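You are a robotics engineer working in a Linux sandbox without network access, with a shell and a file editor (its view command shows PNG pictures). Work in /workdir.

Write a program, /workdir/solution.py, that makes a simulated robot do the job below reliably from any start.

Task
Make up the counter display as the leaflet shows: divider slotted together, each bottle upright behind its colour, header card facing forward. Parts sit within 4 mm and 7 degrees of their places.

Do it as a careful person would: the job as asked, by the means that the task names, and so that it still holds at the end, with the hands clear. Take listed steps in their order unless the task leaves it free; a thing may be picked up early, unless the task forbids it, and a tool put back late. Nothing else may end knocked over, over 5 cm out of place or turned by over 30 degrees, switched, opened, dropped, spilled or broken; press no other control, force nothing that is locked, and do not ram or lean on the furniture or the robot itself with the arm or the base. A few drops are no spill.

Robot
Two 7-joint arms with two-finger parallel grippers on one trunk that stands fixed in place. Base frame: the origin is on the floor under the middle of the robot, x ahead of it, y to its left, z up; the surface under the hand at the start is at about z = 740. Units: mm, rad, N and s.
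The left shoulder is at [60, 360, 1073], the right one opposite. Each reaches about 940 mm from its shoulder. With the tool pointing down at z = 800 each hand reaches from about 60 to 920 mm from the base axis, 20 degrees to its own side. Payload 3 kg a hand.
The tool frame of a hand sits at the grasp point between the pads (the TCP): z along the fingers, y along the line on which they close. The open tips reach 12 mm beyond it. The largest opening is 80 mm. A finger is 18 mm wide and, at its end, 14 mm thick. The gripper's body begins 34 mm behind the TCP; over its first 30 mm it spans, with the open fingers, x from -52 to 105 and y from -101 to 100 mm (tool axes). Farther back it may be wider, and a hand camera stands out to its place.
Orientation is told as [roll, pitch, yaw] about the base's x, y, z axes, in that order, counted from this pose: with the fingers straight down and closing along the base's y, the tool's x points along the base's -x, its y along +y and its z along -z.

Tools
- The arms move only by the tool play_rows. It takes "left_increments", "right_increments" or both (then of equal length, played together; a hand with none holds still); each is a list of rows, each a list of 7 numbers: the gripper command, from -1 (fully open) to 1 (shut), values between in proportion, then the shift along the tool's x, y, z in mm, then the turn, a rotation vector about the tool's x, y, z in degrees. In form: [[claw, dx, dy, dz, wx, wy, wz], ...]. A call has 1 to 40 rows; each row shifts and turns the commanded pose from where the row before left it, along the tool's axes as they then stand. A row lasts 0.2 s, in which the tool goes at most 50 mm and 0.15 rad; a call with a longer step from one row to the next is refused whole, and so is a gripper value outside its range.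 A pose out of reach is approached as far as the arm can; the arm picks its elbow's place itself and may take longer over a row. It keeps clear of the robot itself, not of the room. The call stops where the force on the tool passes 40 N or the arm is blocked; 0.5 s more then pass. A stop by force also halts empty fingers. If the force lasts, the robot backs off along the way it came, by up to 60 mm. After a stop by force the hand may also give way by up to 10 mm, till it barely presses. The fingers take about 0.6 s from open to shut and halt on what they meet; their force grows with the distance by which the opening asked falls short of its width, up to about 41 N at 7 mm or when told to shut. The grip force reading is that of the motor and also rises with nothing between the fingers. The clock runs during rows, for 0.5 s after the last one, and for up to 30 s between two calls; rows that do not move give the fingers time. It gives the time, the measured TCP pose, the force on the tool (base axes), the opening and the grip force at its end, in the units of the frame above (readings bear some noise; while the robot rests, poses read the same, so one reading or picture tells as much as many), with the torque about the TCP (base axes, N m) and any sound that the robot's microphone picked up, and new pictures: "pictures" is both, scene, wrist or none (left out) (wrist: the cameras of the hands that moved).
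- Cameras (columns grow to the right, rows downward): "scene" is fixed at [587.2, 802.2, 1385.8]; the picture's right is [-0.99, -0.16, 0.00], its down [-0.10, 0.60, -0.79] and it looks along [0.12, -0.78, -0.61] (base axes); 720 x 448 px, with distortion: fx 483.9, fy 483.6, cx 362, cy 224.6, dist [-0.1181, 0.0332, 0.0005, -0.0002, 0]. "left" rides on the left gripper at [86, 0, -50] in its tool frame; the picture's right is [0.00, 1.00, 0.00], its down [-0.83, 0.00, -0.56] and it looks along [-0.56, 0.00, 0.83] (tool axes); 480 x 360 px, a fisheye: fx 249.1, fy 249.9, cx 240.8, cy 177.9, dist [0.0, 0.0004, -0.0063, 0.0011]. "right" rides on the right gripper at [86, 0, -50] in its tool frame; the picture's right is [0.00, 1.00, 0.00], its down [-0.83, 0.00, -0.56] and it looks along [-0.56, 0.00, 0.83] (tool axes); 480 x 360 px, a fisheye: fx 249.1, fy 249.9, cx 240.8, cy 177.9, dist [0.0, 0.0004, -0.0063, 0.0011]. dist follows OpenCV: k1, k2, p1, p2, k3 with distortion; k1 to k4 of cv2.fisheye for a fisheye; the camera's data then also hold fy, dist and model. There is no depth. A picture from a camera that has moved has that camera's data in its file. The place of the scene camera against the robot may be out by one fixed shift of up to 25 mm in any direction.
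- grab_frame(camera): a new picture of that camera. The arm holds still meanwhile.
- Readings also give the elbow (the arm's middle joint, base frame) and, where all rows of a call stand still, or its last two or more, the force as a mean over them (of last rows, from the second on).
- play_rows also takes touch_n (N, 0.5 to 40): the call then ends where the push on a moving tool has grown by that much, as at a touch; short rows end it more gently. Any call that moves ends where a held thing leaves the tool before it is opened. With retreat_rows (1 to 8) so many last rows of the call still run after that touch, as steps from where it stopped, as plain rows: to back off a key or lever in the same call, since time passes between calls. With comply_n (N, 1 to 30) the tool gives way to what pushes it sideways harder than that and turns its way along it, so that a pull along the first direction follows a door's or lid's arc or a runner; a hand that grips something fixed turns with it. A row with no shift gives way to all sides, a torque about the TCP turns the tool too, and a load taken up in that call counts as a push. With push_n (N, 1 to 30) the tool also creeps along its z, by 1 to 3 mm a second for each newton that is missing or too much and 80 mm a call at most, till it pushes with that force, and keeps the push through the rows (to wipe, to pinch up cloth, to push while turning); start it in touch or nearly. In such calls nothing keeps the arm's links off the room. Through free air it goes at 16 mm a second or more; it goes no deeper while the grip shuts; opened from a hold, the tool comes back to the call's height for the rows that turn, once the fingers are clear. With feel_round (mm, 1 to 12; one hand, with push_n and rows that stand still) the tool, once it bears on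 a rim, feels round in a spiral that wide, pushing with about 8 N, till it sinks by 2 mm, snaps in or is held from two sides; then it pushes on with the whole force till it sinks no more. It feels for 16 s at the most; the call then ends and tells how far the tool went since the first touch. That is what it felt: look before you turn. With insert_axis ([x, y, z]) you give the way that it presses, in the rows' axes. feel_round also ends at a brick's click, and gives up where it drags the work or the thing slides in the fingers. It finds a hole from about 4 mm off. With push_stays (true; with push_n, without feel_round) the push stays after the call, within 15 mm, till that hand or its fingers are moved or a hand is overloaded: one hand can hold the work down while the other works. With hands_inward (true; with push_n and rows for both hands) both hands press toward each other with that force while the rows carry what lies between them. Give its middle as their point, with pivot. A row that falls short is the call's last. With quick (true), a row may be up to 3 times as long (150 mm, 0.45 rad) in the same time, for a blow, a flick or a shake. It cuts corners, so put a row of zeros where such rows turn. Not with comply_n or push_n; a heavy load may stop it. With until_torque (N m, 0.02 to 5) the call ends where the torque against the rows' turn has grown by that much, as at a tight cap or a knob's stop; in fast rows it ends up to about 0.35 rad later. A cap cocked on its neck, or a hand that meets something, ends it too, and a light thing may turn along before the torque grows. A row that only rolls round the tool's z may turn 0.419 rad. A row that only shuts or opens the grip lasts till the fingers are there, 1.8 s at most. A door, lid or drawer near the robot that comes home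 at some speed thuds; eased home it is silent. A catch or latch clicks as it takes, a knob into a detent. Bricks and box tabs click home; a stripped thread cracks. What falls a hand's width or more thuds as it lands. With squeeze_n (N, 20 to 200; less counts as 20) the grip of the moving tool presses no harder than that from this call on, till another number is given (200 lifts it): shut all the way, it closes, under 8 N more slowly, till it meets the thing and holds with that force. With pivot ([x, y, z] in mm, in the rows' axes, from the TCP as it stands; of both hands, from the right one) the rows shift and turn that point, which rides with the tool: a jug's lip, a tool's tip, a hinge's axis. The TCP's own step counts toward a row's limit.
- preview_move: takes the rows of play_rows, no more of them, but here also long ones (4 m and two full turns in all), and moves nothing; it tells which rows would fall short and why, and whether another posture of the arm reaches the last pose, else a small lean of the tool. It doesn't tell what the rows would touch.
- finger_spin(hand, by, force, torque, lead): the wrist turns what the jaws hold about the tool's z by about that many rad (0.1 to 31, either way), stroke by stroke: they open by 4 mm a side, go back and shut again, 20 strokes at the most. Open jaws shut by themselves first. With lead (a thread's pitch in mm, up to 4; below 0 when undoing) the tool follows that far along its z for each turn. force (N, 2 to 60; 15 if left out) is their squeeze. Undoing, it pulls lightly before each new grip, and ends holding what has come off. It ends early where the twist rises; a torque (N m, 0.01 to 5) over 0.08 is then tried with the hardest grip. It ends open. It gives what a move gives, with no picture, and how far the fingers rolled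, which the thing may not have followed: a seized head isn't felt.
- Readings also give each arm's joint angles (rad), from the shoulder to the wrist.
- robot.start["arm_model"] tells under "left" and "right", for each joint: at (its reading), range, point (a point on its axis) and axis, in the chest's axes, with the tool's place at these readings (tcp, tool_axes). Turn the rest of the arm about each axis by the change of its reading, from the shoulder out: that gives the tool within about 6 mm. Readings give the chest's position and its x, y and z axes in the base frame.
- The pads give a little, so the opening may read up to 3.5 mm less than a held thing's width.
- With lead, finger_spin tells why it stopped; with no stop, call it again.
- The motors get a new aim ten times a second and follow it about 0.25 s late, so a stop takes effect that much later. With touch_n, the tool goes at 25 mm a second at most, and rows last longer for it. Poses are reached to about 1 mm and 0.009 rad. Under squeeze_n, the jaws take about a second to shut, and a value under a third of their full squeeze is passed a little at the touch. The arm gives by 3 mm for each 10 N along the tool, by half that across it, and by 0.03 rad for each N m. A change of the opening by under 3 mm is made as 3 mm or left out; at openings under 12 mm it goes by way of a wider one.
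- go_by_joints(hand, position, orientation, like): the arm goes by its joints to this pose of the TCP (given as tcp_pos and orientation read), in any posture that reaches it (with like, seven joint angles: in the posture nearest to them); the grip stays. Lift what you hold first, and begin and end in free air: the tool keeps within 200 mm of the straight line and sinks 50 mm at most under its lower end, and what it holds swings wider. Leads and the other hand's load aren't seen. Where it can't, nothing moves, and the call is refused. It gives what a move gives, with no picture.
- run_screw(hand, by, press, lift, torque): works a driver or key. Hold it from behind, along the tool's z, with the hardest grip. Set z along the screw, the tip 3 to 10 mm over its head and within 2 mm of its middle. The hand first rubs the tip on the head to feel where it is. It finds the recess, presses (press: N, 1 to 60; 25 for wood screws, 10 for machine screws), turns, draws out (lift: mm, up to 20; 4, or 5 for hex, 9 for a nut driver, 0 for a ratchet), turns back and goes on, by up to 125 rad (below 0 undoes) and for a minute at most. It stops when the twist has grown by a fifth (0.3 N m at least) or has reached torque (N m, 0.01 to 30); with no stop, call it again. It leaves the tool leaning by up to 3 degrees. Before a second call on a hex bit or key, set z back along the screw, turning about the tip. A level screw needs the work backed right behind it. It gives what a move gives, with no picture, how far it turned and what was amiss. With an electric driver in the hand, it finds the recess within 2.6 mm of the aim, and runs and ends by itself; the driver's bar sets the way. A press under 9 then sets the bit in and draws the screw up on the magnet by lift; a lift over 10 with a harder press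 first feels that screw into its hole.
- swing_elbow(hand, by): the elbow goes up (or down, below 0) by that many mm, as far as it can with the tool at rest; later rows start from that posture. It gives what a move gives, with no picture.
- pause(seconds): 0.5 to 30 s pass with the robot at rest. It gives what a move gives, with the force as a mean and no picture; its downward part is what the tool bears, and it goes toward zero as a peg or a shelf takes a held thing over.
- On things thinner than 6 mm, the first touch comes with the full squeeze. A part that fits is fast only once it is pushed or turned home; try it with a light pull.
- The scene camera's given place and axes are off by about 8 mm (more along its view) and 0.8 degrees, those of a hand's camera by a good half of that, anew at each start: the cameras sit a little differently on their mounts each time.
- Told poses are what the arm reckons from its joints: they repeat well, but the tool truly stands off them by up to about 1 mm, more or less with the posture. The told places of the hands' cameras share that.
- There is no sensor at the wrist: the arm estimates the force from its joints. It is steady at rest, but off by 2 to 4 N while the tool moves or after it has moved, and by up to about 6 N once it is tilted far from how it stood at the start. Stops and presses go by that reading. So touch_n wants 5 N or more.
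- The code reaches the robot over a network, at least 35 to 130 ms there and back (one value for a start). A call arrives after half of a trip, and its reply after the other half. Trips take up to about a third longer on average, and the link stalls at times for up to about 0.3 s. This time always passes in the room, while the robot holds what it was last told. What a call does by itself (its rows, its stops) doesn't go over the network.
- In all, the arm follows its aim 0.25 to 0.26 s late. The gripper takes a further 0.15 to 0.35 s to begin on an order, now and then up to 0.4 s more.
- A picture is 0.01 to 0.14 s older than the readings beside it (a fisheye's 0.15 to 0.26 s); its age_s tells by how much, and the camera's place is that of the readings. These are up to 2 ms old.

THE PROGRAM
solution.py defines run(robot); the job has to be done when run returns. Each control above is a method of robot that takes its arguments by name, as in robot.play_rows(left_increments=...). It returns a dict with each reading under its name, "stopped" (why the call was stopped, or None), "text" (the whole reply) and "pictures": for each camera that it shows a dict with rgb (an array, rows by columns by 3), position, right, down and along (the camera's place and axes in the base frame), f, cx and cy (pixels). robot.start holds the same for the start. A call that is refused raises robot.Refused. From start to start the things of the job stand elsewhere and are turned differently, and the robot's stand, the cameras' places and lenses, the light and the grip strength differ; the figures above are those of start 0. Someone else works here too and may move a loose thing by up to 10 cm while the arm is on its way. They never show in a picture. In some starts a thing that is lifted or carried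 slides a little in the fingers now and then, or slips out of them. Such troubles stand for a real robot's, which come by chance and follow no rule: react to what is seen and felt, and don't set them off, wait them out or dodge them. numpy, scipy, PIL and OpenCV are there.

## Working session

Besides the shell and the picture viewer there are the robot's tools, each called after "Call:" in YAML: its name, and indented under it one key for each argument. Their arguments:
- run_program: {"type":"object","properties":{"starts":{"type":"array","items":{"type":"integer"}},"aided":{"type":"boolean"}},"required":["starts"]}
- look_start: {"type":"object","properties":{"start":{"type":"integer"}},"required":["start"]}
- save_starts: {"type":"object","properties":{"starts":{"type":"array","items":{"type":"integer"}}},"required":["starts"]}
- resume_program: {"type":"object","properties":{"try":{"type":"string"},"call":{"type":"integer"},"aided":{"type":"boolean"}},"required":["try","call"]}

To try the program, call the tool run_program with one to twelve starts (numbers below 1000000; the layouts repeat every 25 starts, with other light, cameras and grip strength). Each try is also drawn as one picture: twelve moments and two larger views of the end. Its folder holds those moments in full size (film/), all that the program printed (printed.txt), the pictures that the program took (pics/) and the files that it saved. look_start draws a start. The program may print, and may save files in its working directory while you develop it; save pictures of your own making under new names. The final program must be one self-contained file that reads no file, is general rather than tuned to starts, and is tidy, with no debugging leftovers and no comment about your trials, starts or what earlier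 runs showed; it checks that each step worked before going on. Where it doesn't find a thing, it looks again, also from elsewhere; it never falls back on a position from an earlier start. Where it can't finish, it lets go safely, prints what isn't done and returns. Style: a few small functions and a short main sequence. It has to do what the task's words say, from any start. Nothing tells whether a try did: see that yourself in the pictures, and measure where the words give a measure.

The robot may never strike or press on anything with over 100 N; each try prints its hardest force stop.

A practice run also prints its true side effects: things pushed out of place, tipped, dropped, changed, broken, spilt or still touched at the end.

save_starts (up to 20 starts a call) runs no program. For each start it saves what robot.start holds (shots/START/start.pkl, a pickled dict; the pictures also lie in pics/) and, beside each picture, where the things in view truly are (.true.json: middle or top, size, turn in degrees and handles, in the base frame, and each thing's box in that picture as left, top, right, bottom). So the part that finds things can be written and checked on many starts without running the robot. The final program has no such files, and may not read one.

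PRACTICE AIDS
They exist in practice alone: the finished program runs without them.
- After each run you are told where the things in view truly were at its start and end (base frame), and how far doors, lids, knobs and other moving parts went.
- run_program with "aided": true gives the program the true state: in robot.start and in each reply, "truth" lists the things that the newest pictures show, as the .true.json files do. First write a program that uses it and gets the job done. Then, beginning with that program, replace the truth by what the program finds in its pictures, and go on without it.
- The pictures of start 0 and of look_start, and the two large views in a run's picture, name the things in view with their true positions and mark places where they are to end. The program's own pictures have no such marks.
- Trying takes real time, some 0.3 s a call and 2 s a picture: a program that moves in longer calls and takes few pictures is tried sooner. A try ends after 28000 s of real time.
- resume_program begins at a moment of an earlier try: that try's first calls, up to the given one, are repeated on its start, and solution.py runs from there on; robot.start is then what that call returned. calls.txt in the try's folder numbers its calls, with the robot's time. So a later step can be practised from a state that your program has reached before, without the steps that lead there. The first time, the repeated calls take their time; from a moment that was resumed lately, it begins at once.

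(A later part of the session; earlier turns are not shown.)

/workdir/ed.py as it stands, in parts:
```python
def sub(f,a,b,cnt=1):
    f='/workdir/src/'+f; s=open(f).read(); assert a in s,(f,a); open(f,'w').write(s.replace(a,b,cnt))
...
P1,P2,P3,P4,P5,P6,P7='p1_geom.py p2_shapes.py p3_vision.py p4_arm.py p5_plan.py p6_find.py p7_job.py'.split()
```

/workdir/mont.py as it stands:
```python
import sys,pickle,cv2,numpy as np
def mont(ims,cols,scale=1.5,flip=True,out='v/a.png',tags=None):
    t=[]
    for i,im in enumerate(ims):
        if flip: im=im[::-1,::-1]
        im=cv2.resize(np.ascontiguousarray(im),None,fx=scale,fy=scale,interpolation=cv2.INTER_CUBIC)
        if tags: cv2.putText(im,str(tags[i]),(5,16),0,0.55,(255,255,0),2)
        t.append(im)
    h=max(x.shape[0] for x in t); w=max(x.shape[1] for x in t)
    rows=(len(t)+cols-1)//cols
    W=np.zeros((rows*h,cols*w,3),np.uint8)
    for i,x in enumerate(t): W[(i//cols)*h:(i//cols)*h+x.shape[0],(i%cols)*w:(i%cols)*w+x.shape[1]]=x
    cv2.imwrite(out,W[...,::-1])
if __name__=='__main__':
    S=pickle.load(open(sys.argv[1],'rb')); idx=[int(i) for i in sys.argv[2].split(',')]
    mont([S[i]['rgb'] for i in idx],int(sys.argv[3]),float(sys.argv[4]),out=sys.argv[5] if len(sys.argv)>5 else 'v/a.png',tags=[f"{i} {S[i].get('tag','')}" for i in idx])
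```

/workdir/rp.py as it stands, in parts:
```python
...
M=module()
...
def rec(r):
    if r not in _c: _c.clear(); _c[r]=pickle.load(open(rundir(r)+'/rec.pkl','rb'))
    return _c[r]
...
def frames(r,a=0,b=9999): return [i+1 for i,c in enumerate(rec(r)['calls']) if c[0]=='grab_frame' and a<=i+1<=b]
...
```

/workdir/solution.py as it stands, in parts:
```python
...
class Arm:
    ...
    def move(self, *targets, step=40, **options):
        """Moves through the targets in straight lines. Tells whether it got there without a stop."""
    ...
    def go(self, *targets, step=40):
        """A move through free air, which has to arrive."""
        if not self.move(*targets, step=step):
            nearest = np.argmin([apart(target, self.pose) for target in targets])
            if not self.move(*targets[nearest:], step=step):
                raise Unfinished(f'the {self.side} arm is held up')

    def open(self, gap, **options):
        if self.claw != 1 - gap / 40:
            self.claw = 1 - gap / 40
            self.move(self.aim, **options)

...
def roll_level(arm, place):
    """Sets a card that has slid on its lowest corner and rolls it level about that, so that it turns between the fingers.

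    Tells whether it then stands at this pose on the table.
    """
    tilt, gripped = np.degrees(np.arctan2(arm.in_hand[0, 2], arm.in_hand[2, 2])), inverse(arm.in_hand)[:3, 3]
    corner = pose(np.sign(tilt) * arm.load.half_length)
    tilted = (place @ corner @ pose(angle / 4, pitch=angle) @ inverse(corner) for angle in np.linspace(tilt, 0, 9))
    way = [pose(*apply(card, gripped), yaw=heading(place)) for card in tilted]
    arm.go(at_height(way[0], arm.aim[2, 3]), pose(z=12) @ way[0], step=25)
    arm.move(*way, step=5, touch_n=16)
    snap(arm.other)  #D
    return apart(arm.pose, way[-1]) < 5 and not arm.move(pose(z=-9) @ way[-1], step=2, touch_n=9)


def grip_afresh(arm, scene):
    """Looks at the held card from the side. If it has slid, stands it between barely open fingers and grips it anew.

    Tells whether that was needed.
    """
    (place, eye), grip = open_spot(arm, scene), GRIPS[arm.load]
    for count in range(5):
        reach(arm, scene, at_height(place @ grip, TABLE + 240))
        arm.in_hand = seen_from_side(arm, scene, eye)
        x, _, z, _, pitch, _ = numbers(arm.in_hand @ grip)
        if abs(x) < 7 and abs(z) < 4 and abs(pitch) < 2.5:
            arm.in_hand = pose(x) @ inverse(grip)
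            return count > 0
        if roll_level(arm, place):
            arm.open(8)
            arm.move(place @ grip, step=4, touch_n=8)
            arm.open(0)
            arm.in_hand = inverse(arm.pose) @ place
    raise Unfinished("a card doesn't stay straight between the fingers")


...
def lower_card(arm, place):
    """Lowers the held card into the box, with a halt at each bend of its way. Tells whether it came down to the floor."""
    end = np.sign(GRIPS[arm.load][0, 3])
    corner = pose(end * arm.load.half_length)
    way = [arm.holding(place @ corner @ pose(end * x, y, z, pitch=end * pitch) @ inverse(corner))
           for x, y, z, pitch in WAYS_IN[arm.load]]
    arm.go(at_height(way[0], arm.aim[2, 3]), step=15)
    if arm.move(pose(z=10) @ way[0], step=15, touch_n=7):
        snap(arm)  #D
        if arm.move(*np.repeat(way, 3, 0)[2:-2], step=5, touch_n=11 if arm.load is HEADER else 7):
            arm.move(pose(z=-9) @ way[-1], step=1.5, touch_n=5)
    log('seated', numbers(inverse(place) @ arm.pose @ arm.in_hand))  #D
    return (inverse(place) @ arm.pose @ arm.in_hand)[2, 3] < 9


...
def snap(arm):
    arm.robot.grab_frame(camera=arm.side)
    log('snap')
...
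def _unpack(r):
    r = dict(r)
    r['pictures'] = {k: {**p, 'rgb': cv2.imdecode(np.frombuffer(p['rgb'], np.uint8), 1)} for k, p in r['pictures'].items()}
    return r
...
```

```bash
cd /workdir && cat rp.py | head -120; cat harness.txt; cat xs.txt x1.txt; ls runs/035*/ runs/035*/pics | head -60
```

```text
"""offline replay helpers"""
import sys,glob,pickle,types,numpy as np,cv2
from mont import mont
def module(src=None):
    src=src or ''.join(open(f).read() for f in sorted(glob.glob('/workdir/'+__import__('os').environ.get('SRC','src')+'/p*.py')))+open('/workdir/harness.txt').read()+'_REPLAY=None\n'
    m=types.ModuleType('sol'); exec(compile(src,'sol','exec'),m.__dict__); return m
M=module()
globals().update({k:v for k,v in M.__dict__.items() if not k.startswith('__')})
def rundir(r): return sorted(glob.glob(f'/workdir/runs/{r}*'))[0]
_c={}
def rec(r):
    if r not in _c: _c.clear(); _c[r]=pickle.load(open(rundir(r)+'/rec.pkl','rb'))
    return _c[r]
def mounts(r):
    out=[]
    for l in open(rundir(r)+'/log.txt'):
        if ' mount [' in l: out.append(pose(*map(float,l.split('[')[1].split(']')[0].split())))
    return dict(zip(('right','left'),out))
def hand(r,n,side):
    for c in rec(r)['calls'][:n][::-1]:
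        if side+'_tcp_pos' in c[2]: return pose(*c[2][side+'_tcp_pos'],*np.degrees(c[2][side+'_orientation'])),c[2][side+'_finger_gap']
def view(r,n):
    """view of call n (1-based, a grab_frame)"""
    c=rec(r)['calls'][n-1]; assert c[0]=='grab_frame',c[0]
    side=c[1]['camera']; H,g=hand(r,n,side)
    v=View(M._unpack(c[2])['pictures'][side],mounts(r).get(side,np.eye(4)),[(hand_in_view(g),H)]); v.hand=H; v.gap=g; v.truth=c[2].get('truth'); v.side=side; v.n=n
    return v
def frames(r,a=0,b=9999): return [i+1 for i,c in enumerate(rec(r)['calls']) if c[0]=='grab_frame' and a<=i+1<=b]
def overlay(v,items,scale=3,crop=True,blockers=(),pad=15,draw=True):
    im=cv2.resize(v.rgb.astype(np.uint8),None,fx=scale,fy=scale,interpolation=cv2.INTER_CUBIC); al=[]
    for k,(sh,pl) in enumerate(items):
        p,_=v.outline(sh,pl,blockers)
        if not len(p): continue
        uv=(v.project(apply(pl,p))+0.5)*scale-0.5; al.append(uv)
        if draw:
          for u in uv: cv2.circle(im,(int(u[0]*16),int(u[1]*16)),16,[(255,0,0),(0,255,255),(255,0,255)][k%3],-1,cv2.LINE_AA,4)
    if crop and al:
        al=np.concatenate(al); a=np.maximum(al.min(0)-pad*scale,0).astype(int); b=(al.max(0)+pad*scale).astype(int); im=im[a[1]:b[1],a[0]:b[0]]
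    return im
def show(r,ns,cols=3,scale=1,crop=None):
    ims=[view(r,n).rgb.astype(np.uint8) for n in ns]
    if crop: ims=[im[crop[1]:crop[3],crop[0]:crop[2]] for im in ims]
    mont(ims,cols,scale,True,'/workdir/v/a.png',ns)
def truth(r,n,key):
    return [(t['name'],t['centre'],t['yaw'],t['tilt']) for t in rec(r)['calls'][n-1][2].get('truth') or [] if key in t['name']]
if __name__=='__main__':
    a=sys.argv; ns=[int(x) for x in a[2].split(',')] if '-' not in a[2] else frames(a[1],*map(int,a[2].split('-')))
    show(a[1],ns,int(a[3]) if len(a)>3 else 3,float(a[4]) if len(a)>4 else 1,list(map(int,a[5].split(','))) if len(a)>5 else None)
def state(r,n):
    """(left,right,scene) of the run's own program after n calls, recast into the current code's classes"""
    src=open(rundir(r)+'/solution.py').read(); m=module(src); old=rec(r); got={}
    f=m.make_up_display
    def g(l,rr,sc): got['s']=l,rr,sc; f(l,rr,sc)
    m.make_up_display=g; m._REC=m._Recorder(None,old,n)
    try: m._run(m._REC)
    except m._End: pass
    l,rr,o=got['s']; sc=Scene()
    for a,b in((sc.box,o.box),(sc.stand,o.stand)): a.place,a.home,a.settled,a.parts=b.place,b.home,b.settled,b.parts
    sc.bottles=[Bottle(b.colour,b.place) for b in o.bottles]; sc.labels,sc.spots,sc.fixtures=o.labels,o.spots,o.fixtures
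    return sc

# ======== dev harness
import pickle as _pickle, traceback as _tb, time as _time
np.set_printoptions(suppress=True, linewidth=250, precision=2)
_LOG = []
_REC = None
def _fmt(a):
    if isinstance(a, (float, np.floating)): return '%.2f' % a
    if isinstance(a, np.ndarray): return '[' + ' '.join('%.1f' % v if abs(v) >= 1 or a.ndim == 1 and len(a) in (2, 3, 6) else '%.2f' % v for v in a.ravel()) + ']'
    if isinstance(a, (list, tuple)): return '(' + ' '.join(_fmt(v) for v in a) + ')'
    return str(a)
def log(*a):
    _LOG.append('%d %s' % (len(_REC.calls) if _REC else 0, ' '.join(_fmt(v) for v in a)))
def snap(arm):
    arm.robot.grab_frame(camera=arm.side)
    log('snap')
def _pack(reply):
    r = dict(reply); r.pop('text', None) if not r.get('stopped') else None
    r['pictures'] = {k: {**p, 'rgb': cv2.imencode('.png', p['rgb'], [cv2.IMWRITE_PNG_COMPRESSION, 1])[1].tobytes()} for k, p in (r.get('pictures') or {}).items()}
    return r
def _unpack(r):
    r = dict(r)
    r['pictures'] = {k: {**p, 'rgb': cv2.imdecode(np.frombuffer(p['rgb'], np.uint8), 1)} for k, p in r['pictures'].items()}
    return r
class _End(BaseException):
    pass
class _Recorder:
    def __init__(self, robot, old=None, upto=0):
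        self.robot, self.old, self.upto, self.calls = robot, old, upto, []
        self.Refused = robot.Refused if robot else type('Refused', (Exception,), {})
        self.start = _unpack(old['start']) if old else robot.start
    def __getattr__(self, name):
        def call(**kw):
            n = len(self.calls)
            if n < self.upto:
                c = self.old['calls'][n]
                assert c[0] == name, (n, c[0], name)
                self.calls.append(c)
                reply = _unpack(c[2])
            else:
                if self.robot is None: raise _End()
                reply = getattr(self.robot, name)(**kw)
                self.calls.append((name, kw, _pack(reply)))
            if 'ound' in reply.get('text', '') and 'sound' in reply.get('text', '').lower(): log('SOUND', [l for l in reply['text'].split('\n') if 'sound' in l.lower()])
            return reply
        return call
_run = run
def run(robot):
    global _REC
    old = _pickle.load(open(_REPLAY[0], 'rb')) if _REPLAY else None
    _REC = _Recorder(robot, old, _REPLAY[1] if _REPLAY else 0)
    t0 = _time.process_time()
    try:
        _run(_REC)
    except Exception:
        log(_tb.format_exc()); print(_tb.format_exc()[-60:])
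    finally:
        log('cpu', _time.process_time() - t0)
        open('log.txt', 'w').write('\n'.join(_LOG) + '\n')
        _pickle.dump({'start': _pack(_REC.start), 'calls': _REC.calls}, open('rec.pkl', 'wb'))
def _restore(robot, f):
    d = _pickle.load(open('/workdir/' + f, 'rb'))
    robot.start = {**d['start'], 'pictures': {}}
    left, right, scene = Arm(robot, 'left'), Arm(robot, 'right'), Scene()
    left.other, right.other = right, left
    for a, s in zip((left, right), d['arms']): a.__dict__.update(s); a.load = eval(s['load'])
    for h, s in zip((scene.box, scene.stand), d['holders']): h.__dict__.update(s)
    scene.__dict__.update(d['scene']); scene.bottles = [Bottle(*b) for b in d['bottles']]
    return left, right, scene
def _finish(robot, left, right, scene, main):
    attempt(robot, main)
    for arm in sorted((left, right), key=lambda arm: arm.load is None):
        attempt(robot, clear_away, arm, scene)
    attempt(robot, persist, stand_back, left, scene)
    attempt(robot, persist, bottles_back, right, scene)
    for arm in (left, right):
        attempt(robot, arm.park)
    report(scene)
def _rest(left, right, scene):
    for name in ('long strip', 'short strip 1', 'short strip 2', 'short strip 3'):
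        if name not in scene.box.parts: persist(put_card, left, scene, name)
    for row in range(len(ROWS)):
        if any((row, c) not in scene.box.parts for c in range(4)): fill_row(right, scene, row)
    persist(put_card, left, scene, 'header')
def _restore(robot, f):
    d = _pickle.load(open('/workdir/' + f, 'rb'))
    robot.start = {**d['start'], 'pictures': {}}
    left, right, scene = Arm(robot, 'left'), Arm(robot, 'right'), Scene()
    left.other, right.other = right, left
    for a, s in zip((left, right), d['arms']): a.__dict__.update(s); a.load = eval(s['load'])
    for h, s in zip((scene.box, scene.stand), d['holders']): h.__dict__.update(s)
    scene.__dict__.update(d['scene']); scene.bottles = [Bottle(*b) for b in d['bottles']]
    return left, right, scene
def _finish(robot, left, right, scene, main):
    attempt(robot, main)
    for arm in sorted((left, right), key=lambda arm: arm.load is None):
        attempt(robot, clear_away, arm, scene)
    attempt(robot, persist, stand_back, left, scene)
    attempt(robot, persist, bottles_back, right, scene)
    for arm in (left, right):
        attempt(robot, arm.park)
    report(scene)
def _rest(left, right, scene):
    for name in ('long strip', 'short strip 1', 'short strip 2', 'short strip 3'):
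        if name not in scene.box.parts: persist(put_card, left, scene, name)
    for row in range(len(ROWS)):
        if any((row, c) not in scene.box.parts for c in range(4)): fill_row(right, scene, row)
    persist(put_card, left, scene, 'header')
def _run(robot):
    big = robot.start['clock'] and robot.start['left_finger_gap'] > 2.5
    f, name = ('st_031_start21_227.pkl', 'short strip 2') if big else ('st_031_start9_211.pkl', 'long strip')
    left, right, scene = _restore(robot, f)
    _finish(robot, left, right, scene, lambda: persist(put_card, left, scene, name))
def stand_back(arm, scene): pass
runs/035_start21/:
calls.txt
film
film.png
log.txt
pics
printed.txt
rec.pkl
solution.py

runs/035_start21/pics:
264_left.json
264_left.png
269_right.json
269_right.png
273_right.json
273_right.png
282_right.json
282_right.png
286_right.json
286_right.png
295_right.json
295_right.png
299_right.json
299_right.png
304_right.json
304_right.png
308_right.json
308_right.png
316_right.json
316_right.png
321_right.json
321_right.png
```

```bash
cd /workdir && python - <<'E'
from rp import *
print(frames('035'))
ns=frames('035')
ims=[M._unpack(rec('035')['calls'][n-1][2])['pictures'] for n in ns]
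ims=[list(p.values())[0]['rgb'] for p in ims]
mont(ims,4,1,True,'/workdir/v/a.png',ns)
E
```

```text
[3, 7, 11, 19, 23, 31, 35, 39, 43, 51, 55]
```

View /workdir/v/a.png

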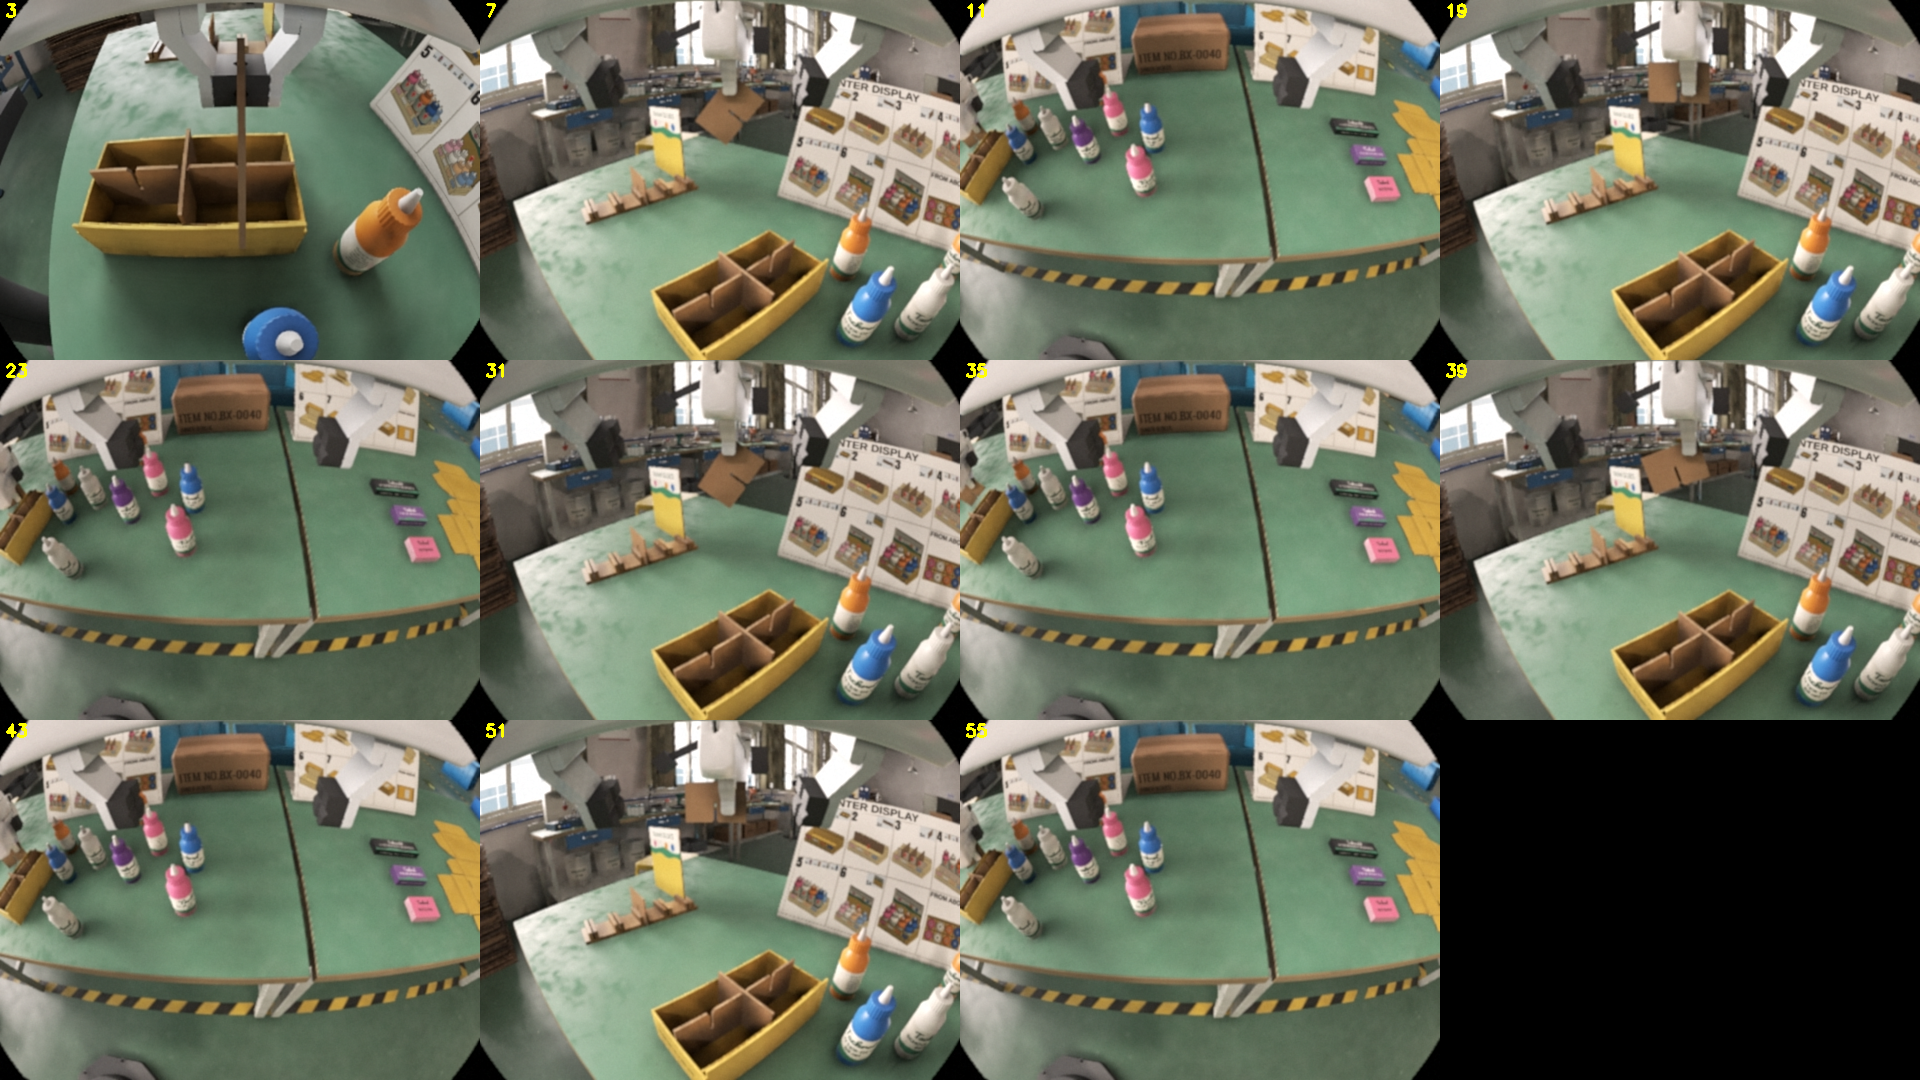

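```bash
cd /workdir && cp -r src src_036 && cat build.py ed.py && python - <<'E'
from ed import *
sub(P7,"    snap(arm.other)  #D\n","")
sub(P7,"for count in range(5):","for count in range(8):")
sub(P7,"""            arm.move(place @ grip, step=4, touch_n=8)
            arm.open(0)""","""            arm.go(place @ grip, step=4)
            arm.open(0)""")
sub(P7,"        snap(arm)  #D\n","")
E
python build.py && tail -5 solution.py
```

```text
import sys,glob,os
src=''.join(open(f).read() for f in sorted(glob.glob('/workdir/src/p*.py')))
rp=(f'/workdir/runs/{sys.argv[1]}/rec.pkl',int(sys.argv[2])) if len(sys.argv)>2 else None
extra=open(os.environ['X']).read() if 'X' in os.environ else ''
open('/workdir/solution.py','w').write(src+open('/workdir/harness.txt').read()+f'_REPLAY = {rp!r}\n'+extra)
compile(open('/workdir/solution.py').read(),'s','exec')
def sub(f,a,b,cnt=1):
    f='/workdir/src/'+f; s=open(f).read(); assert a in s,(f,a); open(f,'w').write(s.replace(a,b,cnt))
def cut(f,a,b,new):
    f='/workdir/src/'+f; s=open(f).read(); i=s.index(a); j=s.index(b,i) if b else len(s); open(f,'w').write(s[:i]+new+s[j:])
P1,P2,P3,P4,P5,P6,P7='p1_geom.py p2_shapes.py p3_vision.py p4_arm.py p5_plan.py p6_find.py p7_job.py'.split()
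    finally:
        log('cpu', _time.process_time() - t0)
        open('log.txt', 'w').write('\n'.join(_LOG) + '\n')
        _pickle.dump({'start': _pack(_REC.start), 'calls': _REC.calls}, open('rec.pkl', 'wb'))
_REPLAY = None
```

Call:
run_program:
  starts: [25,26,27,28,32,33,34,35,37,45,46,49]

```text
start 25: the program ran to its end; ended at 1015 s after 654 calls; force stops 0; side effects: none; picture: runs/037_start25/film.png
truly, at the start (base frame, mm): counter box middle [808.0, 113.0, 771.0], turned -12.0 degrees; long divider strip middle [765.0, 358.0, 777.0], turned -76.0 degrees; short divider strip middle [605.0, 318.0, 777.0], turned -76.0 degrees; short divider strip middle [659.0, 332.0, 777.0], turned -76.0 degrees; short divider strip middle [712.0, 345.0, 777.0], turned -76.0 degrees; header card middle [817.0, 371.0, 833.0], turned -76.0 degrees; blue display bottle middle [670.0, -41.0, 797.0], turned -144.0 degrees; white display bottle middle [588.0, -137.0, 797.0], turned -75.0 degrees; pink display bottle middle [623.0, -311.0, 797.0], turned -90.0 degrees; orange display bottle middle [734.0, -136.0, 797.0], turned -116.0 degrees; blue display bottle middle [740.0, -295.0, 797.0], turned -93.0 degrees; white display bottle middle [889.0, -102.0, 797.0], turned -61.0 degrees; orange display bottle middle [860.0, -213.0, 797.0], turned -103.0 degrees; pink display bottle middle [904.0, -302.0, 797.0], turned -80.0 degrees; strip stand middle [712.0, 345.0, 752.0], turned -76.0 degrees; purple display bottle middle [725.0, -232.0, 797.0], turned -67.0 degrees
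truly, at the end (base frame, mm): counter box middle [650.0, 107.0, 771.0], turned -43.0 degrees; long divider strip middle [648.0, 104.0, 773.0], turned -43.0 degrees; short divider strip middle [648.0, 103.0, 773.0], turned 47.0 degrees; short divider strip middle [614.0, 134.0, 773.0], turned 48.0 degrees; short divider strip middle [681.0, 73.0, 773.0], turned 47.0 degrees; header card middle [680.0, 138.0, 829.0], turned -43.0 degrees; blue display bottle middle [712.0, 73.0, 801.0], turned -169.0 degrees; white display bottle middle [648.0, 136.0, 801.0], turned 66.0 degrees; pink display bottle middle [615.0, 167.0, 801.0], turned -93.0 degrees; orange display bottle middle [680.0, 105.0, 801.0], turned -130.0 degrees; blue display bottle middle [682.0, 40.0, 801.0], turned -97.0 degrees; white display bottle middle [616.0, 102.0, 801.0], turned -77.0 degrees; orange display bottle middle [649.0, 70.0, 801.0], turned -155.0 degrees; pink display bottle middle [583.0, 132.0, 801.0], turned -82.0 degrees
The display is made up.

start 26: the program ran to its end; ended at 806 s after 555 calls; force stops 0; side effects: none; picture: runs/037_start26/film.png
truly, at the start (base frame, mm): counter box middle [808.0, 73.0, 771.0], turned -19.0 degrees; long divider strip middle [784.0, 254.0, 777.0], turned -75.0 degrees; short divider strip middle [624.0, 211.0, 777.0], turned -75.0 degrees; short divider strip middle [677.0, 225.0, 777.0], turned -75.0 degrees; short divider strip middle [731.0, 240.0, 777.0], turned -75.0 degrees; header card middle [835.0, 268.0, 833.0], turned -75.0 degrees; blue display bottle middle [764.0, -75.0, 797.0], turned 147.0 degrees; white display bottle middle [656.0, -202.0, 797.0], turned -86.0 degrees; pink display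 bottle middle [565.0, -374.0, 797.0], turned -99.0 degrees; orange display bottle middle [670.0, -98.0, 797.0], turned -97.0 degrees; blue display bottle middle [693.0, -419.0, 797.0], turned -62.0 degrees; white display bottle middle [846.0, -209.0, 797.0], turned -87.0 degrees; orange display bottle middle [733.0, -186.0, 797.0], turned -128.0 degrees; pink display bottle middle [887.0, -395.0, 797.0], turned -47.0 degrees; purple display bottle middle [725.0, -282.0, 797.0], turned -67.0 degrees; strip stand middle [731.0, 240.0, 752.0], turned -75.0 degrees
truly, at the end (base frame, mm): counter box middle [646.0, 54.0, 771.0], turned -19.0 degrees; long divider strip middle [644.0, 50.0, 773.0], turned 161.0 degrees; short divider strip middle [645.0, 50.0, 773.0], turned 71.0 degrees; short divider strip middle [602.0, 66.0, 773.0], turned 71.0 degrees; short divider strip middle [688.0, 35.0, 773.0], turned 71.0 degrees; header card middle [661.0, 97.0, 829.0], turned -19.0 degrees; blue display bottle middle [717.0, 48.0, 801.0], turned 150.0 degrees; white display bottle middle [633.0, 80.0, 801.0], turned -75.0 degrees; pink display bottle middle [589.0, 93.0, 801.0], turned -71.0 degrees; orange display bottle middle [675.0, 65.0, 801.0], turned -95.0 degrees; blue display bottle middle [702.0, 5.0, 801.0], turned -31.0 degrees; white display bottle middle [617.0, 36.0, 801.0], turned -73.0 degrees; orange display bottle middle [659.0, 21.0, 801.0], turned -117.0 degrees; pink display bottle middle [573.0, 50.0, 801.0], turned -19.0 degrees
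The display is made up.

start 27: the program ran to its end; ended at 808 s after 573 calls; force stops 0; side effects: none; picture: runs/037_start27/film.png
truly, at the start (base frame, mm): counter box middle [770.0, -114.0, 771.0], turned 15.0 degrees; long divider strip middle [820.0, 210.0, 777.0], turned -85.0 degrees; short divider strip middle [655.0, 195.0, 777.0], turned -85.0 degrees; short divider strip middle [710.0, 200.0, 777.0], turned -85.0 degrees; short divider strip middle [765.0, 205.0, 777.0], turned -85.0 degrees; header card middle [873.0, 214.0, 833.0], turned -85.0 degrees; blue display bottle middle [752.0, -237.0, 797.0], turned -97.0 degrees; white display bottle middle [598.0, -310.0, 797.0], turned 24.0 degrees; pink display bottle middle [599.0, -452.0, 797.0], turned -126.0 degrees; orange display bottle middle [601.0, -182.0, 797.0], turned -135.0 degrees; blue display bottle middle [679.0, -465.0, 797.0], turned 173.0 degrees; white display bottle middle [825.0, -241.0, 797.0], turned -92.0 degrees; orange display bottle middle [746.0, -302.0, 797.0], turned -76.0 degrees; pink display bottle middle [777.0, -476.0, 797.0], turned -35.0 degrees; purple display bottle middle [725.0, -382.0, 797.0], turned -67.0 degrees
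truly, at the end (base frame, mm): counter box middle [663.0, -41.0, 771.0], turned 15.0 degrees; long divider strip middle [665.0, -44.0, 773.0], turned 15.0 degrees; short divider strip middle [664.0, -45.0, 773.0], turned -75.0 degrees; short divider strip middle [621.0, -56.0, 773.0], turned -75.0 degrees; short divider strip middle [709.0, -33.0, 773.0], turned -75.0 degrees; header card middle [652.0, 1.0, 829.0], turned 15.0 degrees; blue display bottle middle [724.0, -5.0, 801.0], turned -77.0 degrees; white display bottle middle [649.0, -72.0, 801.0], turned 78.0 degrees; pink display bottle middle [594.0, -40.0, 801.0], turned -57.0 degrees; orange display bottle middle [682.0, -17.0, 801.0], turned -93.0 degrees; blue display bottle middle [737.0, -50.0, 801.0], turned -118.0 degrees; white display bottle middle [637.0, -28.0, 801.0], turned -41.0 degrees; orange display bottle middle [693.0, -59.0, 801.0], turned -21.0 degrees; pink display bottle middle [605.0, -85.0, 801.0], turned 34.0 degrees; purple display bottle middle [725.0, -382.0, 797.0], turned -67.0 degrees
The display is made up.

start 28: the program ran to its end; ended at 295 s after 195 calls; force stops 0; side effects: none; picture: runs/037_start28/film.png
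truly, at the start (base frame, mm): counter box middle [620.0, 122.0, 771.0], turned 101.0 degrees; long divider strip middle [747.0, 333.0, 777.0], turned -87.0 degrees; short divider strip middle [582.0, 324.0, 777.0], turned -87.0 degrees; short divider strip middle [637.0, 327.0, 777.0], turned -87.0 degrees; short divider strip middle [692.0, 330.0, 777.0], turned -87.0 degrees; header card middle [800.0, 336.0, 833.0], turned -87.0 degrees; blue display bottle middle [496.0, -132.0, 797.0], turned -148.0 degrees; white display bottle middle [488.0, -215.0, 797.0], turned -98.0 degrees; pink display bottle middle [509.0, -339.0, 797.0], turned -86.0 degrees; orange display bottle middle [639.0, -82.0, 797.0], turned -100.0 degrees; blue display bottle middle [575.0, -327.0, 797.0], turned -89.0 degrees; white display bottle middle [720.0, -70.0, 797.0], turned -100.0 degrees; orange display bottle middle [715.0, -258.0, 797.0], turned -112.0 degrees; pink display bottle middle [774.0, -321.0, 797.0], turned -95.0 degrees; purple display bottle middle [575.0, -232.0, 797.0], turned -67.0 degrees; strip stand middle [692.0, 330.0, 752.0], turned -87.0 degrees
truly, at the end (base frame, mm): counter box middle [620.0, 104.0, 771.0], turned 130.0 degrees; long divider strip middle [633.0, 116.0, 745.0], turned -50.0 degrees; short divider strip middle [490.0, 286.0, 769.0], turned -128.0 degrees; short divider strip middle [637.0, 327.0, 777.0], turned -87.0 degrees; short divider strip middle [692.0, 330.0, 777.0], turned -87.0 degrees; header card middle [798.0, 422.0, 830.0], turned -87.0 degrees; blue display bottle middle [496.0, -132.0, 797.0], turned -148.0 degrees; white display bottle middle [488.0, -215.0, 797.0], turned -98.0 degrees; pink display bottle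 middle [509.0, -339.0, 797.0], turned -86.0 degrees; orange display bottle middle [639.0, -82.0, 797.0], turned -100.0 degrees; blue display bottle middle [575.0, -327.0, 797.0], turned -89.0 degrees; white display bottle middle [720.0, -70.0, 797.0], turned -100.0 degrees; orange display bottle middle [715.0, -258.0, 797.0], turned -112.0 degrees; pink display bottle middle [774.0, -321.0, 797.0], turned -95.0 degrees; purple display bottle middle [575.0, -232.0, 797.0], turned -67.0 degrees
Stopped: the long strip doesn't stand.
Not in the display: the short strip 1, the short strip 2, the short strip 3, the header, 8 of the bottles.

start 32: the program ran to its end; ended at 824 s after 563 calls; force stops 0; side effects: none; picture: runs/037_start32/film.png
truly, at the start (base frame, mm): counter box middle [758.0, 187.0, 771.0], turned 167.0 degrees; long divider strip middle [673.0, 416.0, 777.0], turned -88.0 degrees; short divider strip middle [508.0, 410.0, 777.0], turned -88.0 degrees; short divider strip middle [563.0, 412.0, 777.0], turned -88.0 degrees; short divider strip middle [618.0, 414.0, 777.0], turned -88.0 degrees; header card middle [726.0, 418.0, 833.0], turned -88.0 degrees; blue display bottle middle [553.0, 0.0, 797.0], turned -122.0 degrees; white display bottle middle [536.0, -116.0, 797.0], turned -101.0 degrees; pink display bottle middle [548.0, -302.0, 797.0], turned 48.0 degrees; orange display bottle middle [647.0, -67.0, 797.0], turned -113.0 degrees; blue display bottle middle [519.0, -219.0, 797.0], turned -74.0 degrees; white display bottle middle [754.0, -60.0, 797.0], turned -109.0 degrees; orange display bottle middle [845.0, -174.0, 797.0], turned -104.0 degrees; pink display bottle middle [798.0, -277.0, 797.0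], turned -59.0 degrees; purple display bottle middle [625.0, -182.0, 797.0], turned -67.0 degrees; strip stand middle [618.0, 414.0, 752.0], turned -88.0 degrees
truly, at the end (base frame, mm): counter box middle [604.0, 130.0, 771.0], turned 135.0 degrees; long divider strip middle [607.0, 133.0, 773.0], turned -45.0 degrees; short divider strip middle [607.0, 132.0, 773.0], turned -134.0 degrees; short divider strip middle [639.0, 100.0, 773.0], turned -134.0 degrees; short divider strip middle [575.0, 164.0, 773.0], turned -136.0 degrees; header card middle [572.0, 98.0, 829.0], turned 135.0 degrees; blue display bottle middle [542.0, 165.0, 801.0], turned 21.0 degrees; white display bottle middle [637.0, 133.0, 801.0], turned 51.0 degrees; pink display bottle middle [638.0, 69.0, 801.0], turned -144.0 degrees; orange display bottle middle [574.0, 133.0, 801.0], turned 41.0 degrees; blue display bottle middle [574.0, 197.0, 801.0], turned 85.0 degrees; white display bottle middle [607.0, 100.0, 801.0], turned 47.0 degrees; orange display bottle middle [607.0, 165.0, 801.0], turned 62.0 degrees; pink display bottle middle [670.0, 100.0, 801.0], turned 115.0 degrees; strip stand middle [620.0, 414.0, 752.0], turned -88.0 degrees
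The display is made up.

start 33: the program ran to its end; ended at 746 s after 496 calls; force stops 0; side effects: none; picture: runs/037_start33/film.png
truly, at the start (base frame, mm): counter box middle [522.0, 23.0, 771.0], turned 145.0 degrees; long divider strip middle [649.0, 275.0, 777.0], turned -74.0 degrees; short divider strip middle [490.0, 231.0, 777.0], turned -74.0 degrees; short divider strip middle [543.0, 245.0, 777.0], turned -74.0 degrees; short divider strip middle [596.0, 260.0, 777.0], turned -74.0 degrees; header card middle [700.0, 289.0, 833.0], turned -74.0 degrees; blue display bottle middle [414.0, -168.0, 797.0], turned -141.0 degrees; white display bottle middle [453.0, -287.0, 797.0], turned -95.0 degrees; pink display bottle middle [373.0, -352.0, 797.0], turned -74.0 degrees; orange display bottle middle [519.0, -128.0, 797.0], turned -109.0 degrees; blue display bottle middle [514.0, -358.0, 797.0], turned -156.0 degrees; white display bottle middle [683.0, -126.0, 797.0], turned -70.0 degrees; orange display bottle middle [724.0, -208.0, 797.0], turned 117.0 degrees; pink display bottle middle [628.0, -278.0, 797.0], turned -78.0 degrees; purple display bottle middle [525.0, -282.0, 797.0], turned -67.0 degrees; strip stand middle [596.0, 260.0, 752.0], turned -74.0 degrees
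truly, at the end (base frame, mm): counter box middle [516.0, 18.0, 771.0], turned 145.0 degrees; long divider strip middle [518.0, 21.0, 773.0], turned 145.0 degrees; short divider strip middle [518.0, 21.0, 773.0], turned -125.0 degrees; short divider strip middle [555.0, -4.0, 773.0], turned -124.0 degrees; short divider strip middle [481.0, 47.0, 773.0], turned -125.0 degrees; header card middle [489.0, -19.0, 829.0], turned 145.0 degrees; blue display bottle middle [450.0, 41.0, 801.0], turned 20.0 degrees; white display bottle middle [549.0, 27.0, 801.0], turned 85.0 degrees; pink display bottle middle [587.0, 0.0, 801.0], turned 115.0 degrees; orange display bottle middle [485.0, 16.0, 801.0], turned 54.0 degrees; blue display bottle middle [474.0, 78.0, 801.0], turned 38.0 degrees; white display bottle middle [523.0, -10.0, 801.0], turned 99.0 degrees; orange display bottle middle [513.0, 52.0, 801.0], turned -66.0 degrees; pink display bottle middle [561.0, -37.0, 801.0], turned 105.0 degrees; purple display bottle middle [525.0, -282.0, 797.0], turned -67.0 degrees; strip stand middle [592.0, 259.0, 752.0], turned -74.0 degrees
The display is made up.

start 34: the program ran to its end; ended at 1058 s after 682 calls; force stops 0; side effects: none; picture: runs/037_start34/film.png
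truly, at the start (base frame, mm): counter box middle [760.0, 134.0, 771.0], turned 174.0 degrees; long divider strip middle [875.0, 406.0, 777.0], turned -120.0 degrees; short divider strip middle [732.0, 489.0, 777.0], turned -120.0 degrees; short divider strip middle [780.0, 462.0, 777.0], turned -120.0 degrees; short divider strip middle [827.0, 434.0, 777.0], turned -120.0 degrees; header card middle [921.0, 379.0, 833.0], turned -120.0 degrees; blue display bottle middle [633.0, 16.0, 797.0], turned -139.0 degrees; white display bottle middle [637.0, -173.0, 797.0], turned -44.0 degrees; pink display bottle middle [646.0, -308.0, 797.0], turned -82.0 degrees; orange display bottle middle [665.0, -83.0, 797.0], turned -128.0 degrees; blue display bottle middle [725.0, -249.0, 797.0], turned -94.0 degrees; white display bottle middle [804.0, -37.0, 797.0], turned -72.0 degrees; orange display bottle middle [824.0, -164.0, 797.0], turned -142.0 degrees; pink display bottle middle [938.0, -161.0, 797.0], turned -90.0 degrees; purple display bottle middle [725.0, -182.0, 797.0], turned -67.0 degrees
truly, at the end (base frame, mm): counter box middle [641.0, 52.0, 771.0], turned -98.0 degrees; long divider strip middle [638.0, 52.0, 773.0], turned -98.0 degrees; short divider strip middle [638.0, 53.0, 773.0], turned -7.0 degrees; short divider strip middle [644.0, 97.0, 773.0], turned -7.0 degrees; short divider strip middle [632.0, 7.0, 773.0], turned 173.0 degrees; header card middle [684.0, 45.0, 829.0], turned -98.0 degrees; blue display bottle middle [651.0, -17.0, 801.0], turned 139.0 degrees; white display bottle middle [620.0, 76.0, 801.0], turned -115.0 degrees; pink display bottle middle [625.0, 123.0, 801.0], turned -140.0 degrees; orange display bottle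 middle [658.0, 26.0, 801.0], turned 154.0 degrees; blue display bottle middle [606.0, -12.0, 801.0], turned -156.0 degrees; white display bottle middle [663.0, 71.0, 801.0], turned -148.0 degrees; orange display bottle middle [612.0, 32.0, 801.0], turned 151.0 degrees; pink display bottle middle [671.0, 117.0, 801.0], turned -155.0 degrees
The display is made up.

start 35: the program ran to its end; ended at 907 s after 590 calls; force stops 0; side effects: none; picture: runs/037_start35/film.png
truly, at the start (base frame, mm): counter box middle [651.0, 32.0, 771.0], turned -119.0 degrees; long divider strip middle [771.0, 247.0, 777.0], turned -112.0 degrees; short divider strip middle [618.0, 309.0, 777.0], turned -112.0 degrees; short divider strip middle [669.0, 288.0, 777.0], turned -112.0 degrees; short divider strip middle [720.0, 268.0, 777.0], turned -112.0 degrees; header card middle [821.0, 228.0, 833.0], turned -112.0 degrees; blue display bottle middle [678.0, -131.0, 797.0], turned -83.0 degrees; white display bottle middle [582.0, -272.0, 797.0], turned -104.0 degrees; pink display bottle middle [550.0, -392.0, 797.0], turned -108.0 degrees; orange display bottle middle [601.0, -204.0, 797.0], turned -75.0 degrees; blue display bottle middle [655.0, -401.0, 797.0], turned -72.0 degrees; white display bottle middle [877.0, -82.0, 797.0], turned -87.0 degrees; orange display bottle middle [837.0, -189.0, 797.0], turned -130.0 degrees; pink display bottle middle [743.0, -256.0, 797.0], turned -99.0 degrees; purple display bottle middle [675.0, -282.0, 797.0], turned -67.0 degrees; strip stand middle [720.0, 268.0, 752.0], turned -112.0 degrees
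truly, at the end (base frame, mm): counter box middle [659.0, 23.0, 771.0], turned -118.0 degrees; long divider strip middle [656.0, 26.0, 773.0], turned -118.0 degrees; short divider strip middle [677.0, 66.0, 773.0], turned -27.0 degrees; short divider strip middle [634.0, -14.0, 773.0], turned -28.0 degrees; header card middle [699.0, 2.0, 829.0], turned -118.0 degrees; blue display bottle middle [644.0, -46.0, 801.0], turned -177.0 degrees; white display bottle middle [646.0, 55.0, 801.0], turned 174.0 degrees; pink display bottle middle [667.0, 95.0, 801.0], turned -87.0 degrees; orange display bottle middle [665.0, -5.0, 801.0], turned -164.0 degrees; blue display bottle middle [604.0, -24.0, 801.0], turned -141.0 degrees; white display bottle middle [687.0, 35.0, 801.0], turned -179.0 degrees; orange display bottle middle [624.0, 15.0, 801.0], turned 144.0 degrees; pink display bottle middle [708.0, 74.0, 801.0], turned 180.0 degrees; purple display bottle middle [675.0, -282.0, 797.0], turned -67.0 degrees
The display is made up.

start 37: the program ran to its end; ended at 797 s after 519 calls; force stops 0; side effects: none; picture: runs/037_start37/film.png
truly, at the start (base frame, mm): counter box middle [693.0, -20.0, 771.0], turned 177.0 degrees; long divider strip middle [709.0, 255.0, 777.0], turned -111.0 degrees; short divider strip middle [555.0, 313.0, 777.0], turned -111.0 degrees; short divider strip middle [606.0, 294.0, 777.0], turned -111.0 degrees; short divider strip middle [658.0, 274.0, 777.0], turned -111.0 degrees; header card middle [759.0, 236.0, 833.0], turned -111.0 degrees; blue display bottle middle [553.0, -132.0, 797.0], turned -97.0 degrees; white display bottle middle [464.0, -262.0, 797.0], turned -56.0 degrees;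 pink display bottle middle [457.0, -451.0, 797.0], turned 125.0 degrees; orange display bottle middle [592.0, -233.0, 797.0], turned 110.0 degrees; blue display bottle middle [537.0, -440.0, 797.0], turned -104.0 degrees; white display bottle middle [763.0, -199.0, 797.0], turned -95.0 degrees; orange display bottle middle [776.0, -323.0, 797.0], turned -89.0 degrees; pink display bottle middle [666.0, -416.0, 797.0], turned -106.0 degrees; purple display bottle middle [575.0, -332.0, 797.0], turned -67.0 degrees; strip stand middle [658.0, 274.0, 752.0], turned -111.0 degrees
truly, at the end (base frame, mm): counter box middle [637.0, 4.0, 771.0], turned 177.0 degrees; long divider strip middle [637.0, 8.0, 773.0], turned 176.0 degrees; short divider strip middle [637.0, 8.0, 773.0], turned -94.0 degrees; short divider strip middle [682.0, 5.0, 773.0], turned -92.0 degrees; short divider strip middle [592.0, 11.0, 773.0], turned -95.0 degrees; header card middle [633.0, -42.0, 829.0], turned 177.0 degrees; blue display bottle middle [567.0, -11.0, 801.0], turned 100.0 degrees; white display bottle middle [661.0, 28.0, 801.0], turned 152.0 degrees; pink display bottle middle [704.0, 27.0, 801.0], turned 0.0 degrees; orange display bottle middle [611.0, -14.0, 801.0], turned -42.0 degrees; blue display bottle middle [571.0, 34.0, 801.0], turned 127.0 degrees; white display bottle middle [658.0, -17.0, 801.0], turned 114.0 degrees; orange display bottle middle [615.0, 31.0, 801.0], turned 130.0 degrees; pink display bottle middle [704.0, -19.0, 801.0], turned 121.0 degrees; purple display bottle middle [575.0, -332.0, 797.0], turned -67.0 degrees
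The display is made up.

start 45: the program ran to its end; ended at 899 s after 616 calls; force stops 0; side effects: none; picture: runs/037_start45/film.png
truly, at the start (base frame, mm): counter box middle [692.0, -89.0, 771.0], turned -105.0 degrees; long divider strip middle [724.0, 258.0, 777.0], turned -65.0 degrees; short divider strip middle [575.0, 188.0, 777.0], turned -65.0 degrees; short divider strip middle [625.0, 211.0, 777.0], turned -65.0 degrees; short divider strip middle [674.0, 235.0, 777.0], turned -65.0 degrees; header card middle [773.0, 281.0, 833.0], turned -65.0 degrees; blue display bottle middle [528.0, -254.0, 797.0], turned -104.0 degrees; white display bottle middle [561.0, -337.0, 797.0], turned 89.0 degrees; pink display bottle middle [489.0, -401.0, 797.0], turned -86.0 degrees; orange display bottle middle [621.0, -267.0, 797.0], turned -100.0 degrees; blue display bottle middle [620.0, -401.0, 797.0], turned -106.0 degrees; white display bottle middle [766.0, -250.0, 797.0], turned -69.0 degrees; orange display bottle middle [785.0, -314.0, 797.0], turned -81.0 degrees; pink display bottle middle [762.0, -445.0, 797.0], turned -93.0 degrees; purple display bottle middle [625.0, -332.0, 797.0], turned -67.0 degrees; strip stand middle [674.0, 235.0, 752.0], turned -65.0 degrees
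truly, at the end (base frame, mm): counter box middle [657.0, -80.0, 771.0], turned -108.0 degrees; long divider strip middle [654.0, -78.0, 773.0], turned -108.0 degrees; short divider strip middle [654.0, -79.0, 773.0], turned -18.0 degrees; short divider strip middle [668.0, -35.0, 773.0], turned -20.0 degrees; short divider strip middle [640.0, -122.0, 773.0], turned 163.0 degrees; header card middle [699.0, -95.0, 829.0], turned -108.0 degrees; blue display bottle middle [655.0, -151.0, 801.0], turned 180.0 degrees; white display bottle middle [639.0, -50.0, 801.0], turned 23.0 degrees; pink display bottle middle [697.0, -21.0, 801.0], turned 136.0 degrees; orange display bottle middle [669.0, -108.0, 801.0], turned -172.0 degrees; blue display bottle middle [612.0, -137.0, 801.0], turned -165.0 degrees; white display bottle middle [682.0, -63.0, 801.0], turned 130.0 degrees; orange display bottle middle [626.0, -94.0, 801.0], turned -179.0 degrees; pink display bottle middle [653.0, -7.0, 801.0], turned -149.0 degrees; purple display bottle middle [625.0, -332.0, 797.0], turned -67.0 degrees
The display is made up.

start 46: the program ran to its end; ended at 847 s after 552 calls; force stops 0; side effects: none; picture: runs/037_start46/film.png
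truly, at the start (base frame, mm): counter box middle [608.0, 54.0, 771.0], turned 175.0 degrees; long divider strip middle [769.0, 326.0, 777.0], turned -105.0 degrees; short divider strip middle [610.0, 368.0, 777.0], turned -105.0 degrees; short divider strip middle [663.0, 354.0, 777.0], turned -105.0 degrees; short divider strip middle [716.0, 340.0, 777.0], turned -105.0 degrees; header card middle [821.0, 312.0, 833.0], turned -105.0 degrees; blue display bottle middle [629.0, -108.0, 797.0], turned -100.0 degrees; white display bottle middle [493.0, -184.0, 797.0], turned -81.0 degrees; pink display bottle middle [550.0, -408.0, 797.0], turned -25.0 degrees; orange display bottle middle [727.0, -63.0, 797.0], turned 91.0 degrees; blue display bottle middle [650.0, -414.0, 797.0], turned -113.0 degrees; white display bottle middle [670.0, -183.0, 797.0], turned -56.0 degrees; orange display bottle middle [819.0, -257.0, 797.0], turned -130.0 degrees; pink display bottle middle [702.0, -327.0, 797.0], turned 105.0 degrees; purple display bottle middle [625.0, -282.0, 797.0], turned -67.0 degrees; strip stand middle [716.0, 340.0, 752.0], turned -105.0 degrees
truly, at the end (base frame, mm): counter box middle [606.0, 46.0, 771.0], turned 175.0 degrees; long divider strip middle [607.0, 49.0, 773.0], turned 175.0 degrees; short divider strip middle [606.0, 49.0, 773.0], turned -95.0 degrees; short divider strip middle [652.0, 45.0, 773.0], turned -94.0 degrees; short divider strip middle [561.0, 54.0, 773.0], turned -95.0 degrees; header card middle [602.0, 2.0, 829.0], turned 175.0 degrees; blue display bottle middle [538.0, 32.0, 801.0], turned 96.0 degrees; white display bottle middle [632.0, 70.0, 801.0], turned 117.0 degrees; pink display bottle middle [676.0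, 66.0, 801.0], turned -159.0 degrees; orange display bottle middle [582.0, 28.0, 801.0], turned -73.0 degrees; blue display bottle middle [542.0, 79.0, 801.0], turned 113.0 degrees; white display bottle middle [627.0, 26.0, 801.0], turned 148.0 degrees; orange display bottle middle [585.0, 75.0, 801.0], turned 81.0 degrees; pink display bottle middle [672.0, 19.0, 801.0], turned -38.0 degrees; purple display bottle middle [625.0, -282.0, 797.0], turned -67.0 degrees
The display is made up.

start 49: the program ran to its end; ended at 782 s after 529 calls; force stops 0; side effects: none; picture: runs/037_start49/film.png
truly, at the start (base frame, mm): counter box middle [750.0, -43.0, 771.0], turned -140.0 degrees; long divider strip middle [744.0, 243.0, 777.0], turned -105.0 degrees; short divider strip middle [585.0, 285.0, 777.0], turned -105.0 degrees; short divider strip middle [638.0, 271.0, 777.0], turned -105.0 degrees; short divider strip middle [691.0, 257.0, 777.0], turned -105.0 degrees; header card middle [796.0, 229.0, 833.0], turned -105.0 degrees; blue display bottle middle [582.0, -176.0, 797.0], turned -133.0 degrees; white display bottle middle [489.0, -272.0, 797.0], turned -101.0 degrees; pink display bottle middle [558.0, -299.0, 797.0], turned -107.0 degrees; orange display bottle middle [629.0, -255.0, 797.0], turned -110.0 degrees; blue display bottle middle [642.0, -434.0, 797.0], turned -85.0 degrees; white display bottle middle [797.0, -258.0, 797.0], turned -99.0 degrees; orange display bottle middle [689.0, -345.0, 797.0], turned -98.0 degrees; pink display bottle middle [841.0, -370.0, 797.0], turned -154.0 degrees; strip stand middle [691.0, 257.0, 752.0], turned -105.0 degrees; notepad middle [540.0, -945.0, 749.0], turned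 -90.0 degrees
truly, at the end (base frame, mm): counter box middle [690.0, -37.0, 771.0], turned -97.0 degrees; long divider strip middle [687.0, -36.0, 773.0], turned -98.0 degrees; short divider strip middle [687.0, -36.0, 773.0], turned -7.0 degrees; short divider strip middle [693.0, 9.0, 773.0], turned -7.0 degrees; short divider strip middle [681.0, -81.0, 773.0], turned 174.0 degrees; header card middle [735.0, -43.0, 829.0], turned -97.0 degrees; blue display bottle middle [701.0, -108.0, 801.0], turned 155.0 degrees; white display bottle middle [669.0, -10.0, 801.0], turned -164.0 degrees; pink display bottle middle [719.0, 28.0, 801.0], turned -166.0 degrees; orange display bottle middle [707.0, -62.0, 801.0], turned -173.0 degrees; blue display bottle middle [656.0, -101.0, 801.0], turned -129.0 degrees; white display bottle middle [713.0, -17.0, 801.0], turned -159.0 degrees; orange display bottle middle [661.0, -55.0, 801.0], turned -151.0 degrees; pink display bottle middle [673.0, 34.0, 801.0], turned 154.0 degrees; purple display bottle middle [625.0, -332.0, 797.0], turned -67.0 degrees
The display is made up.
```

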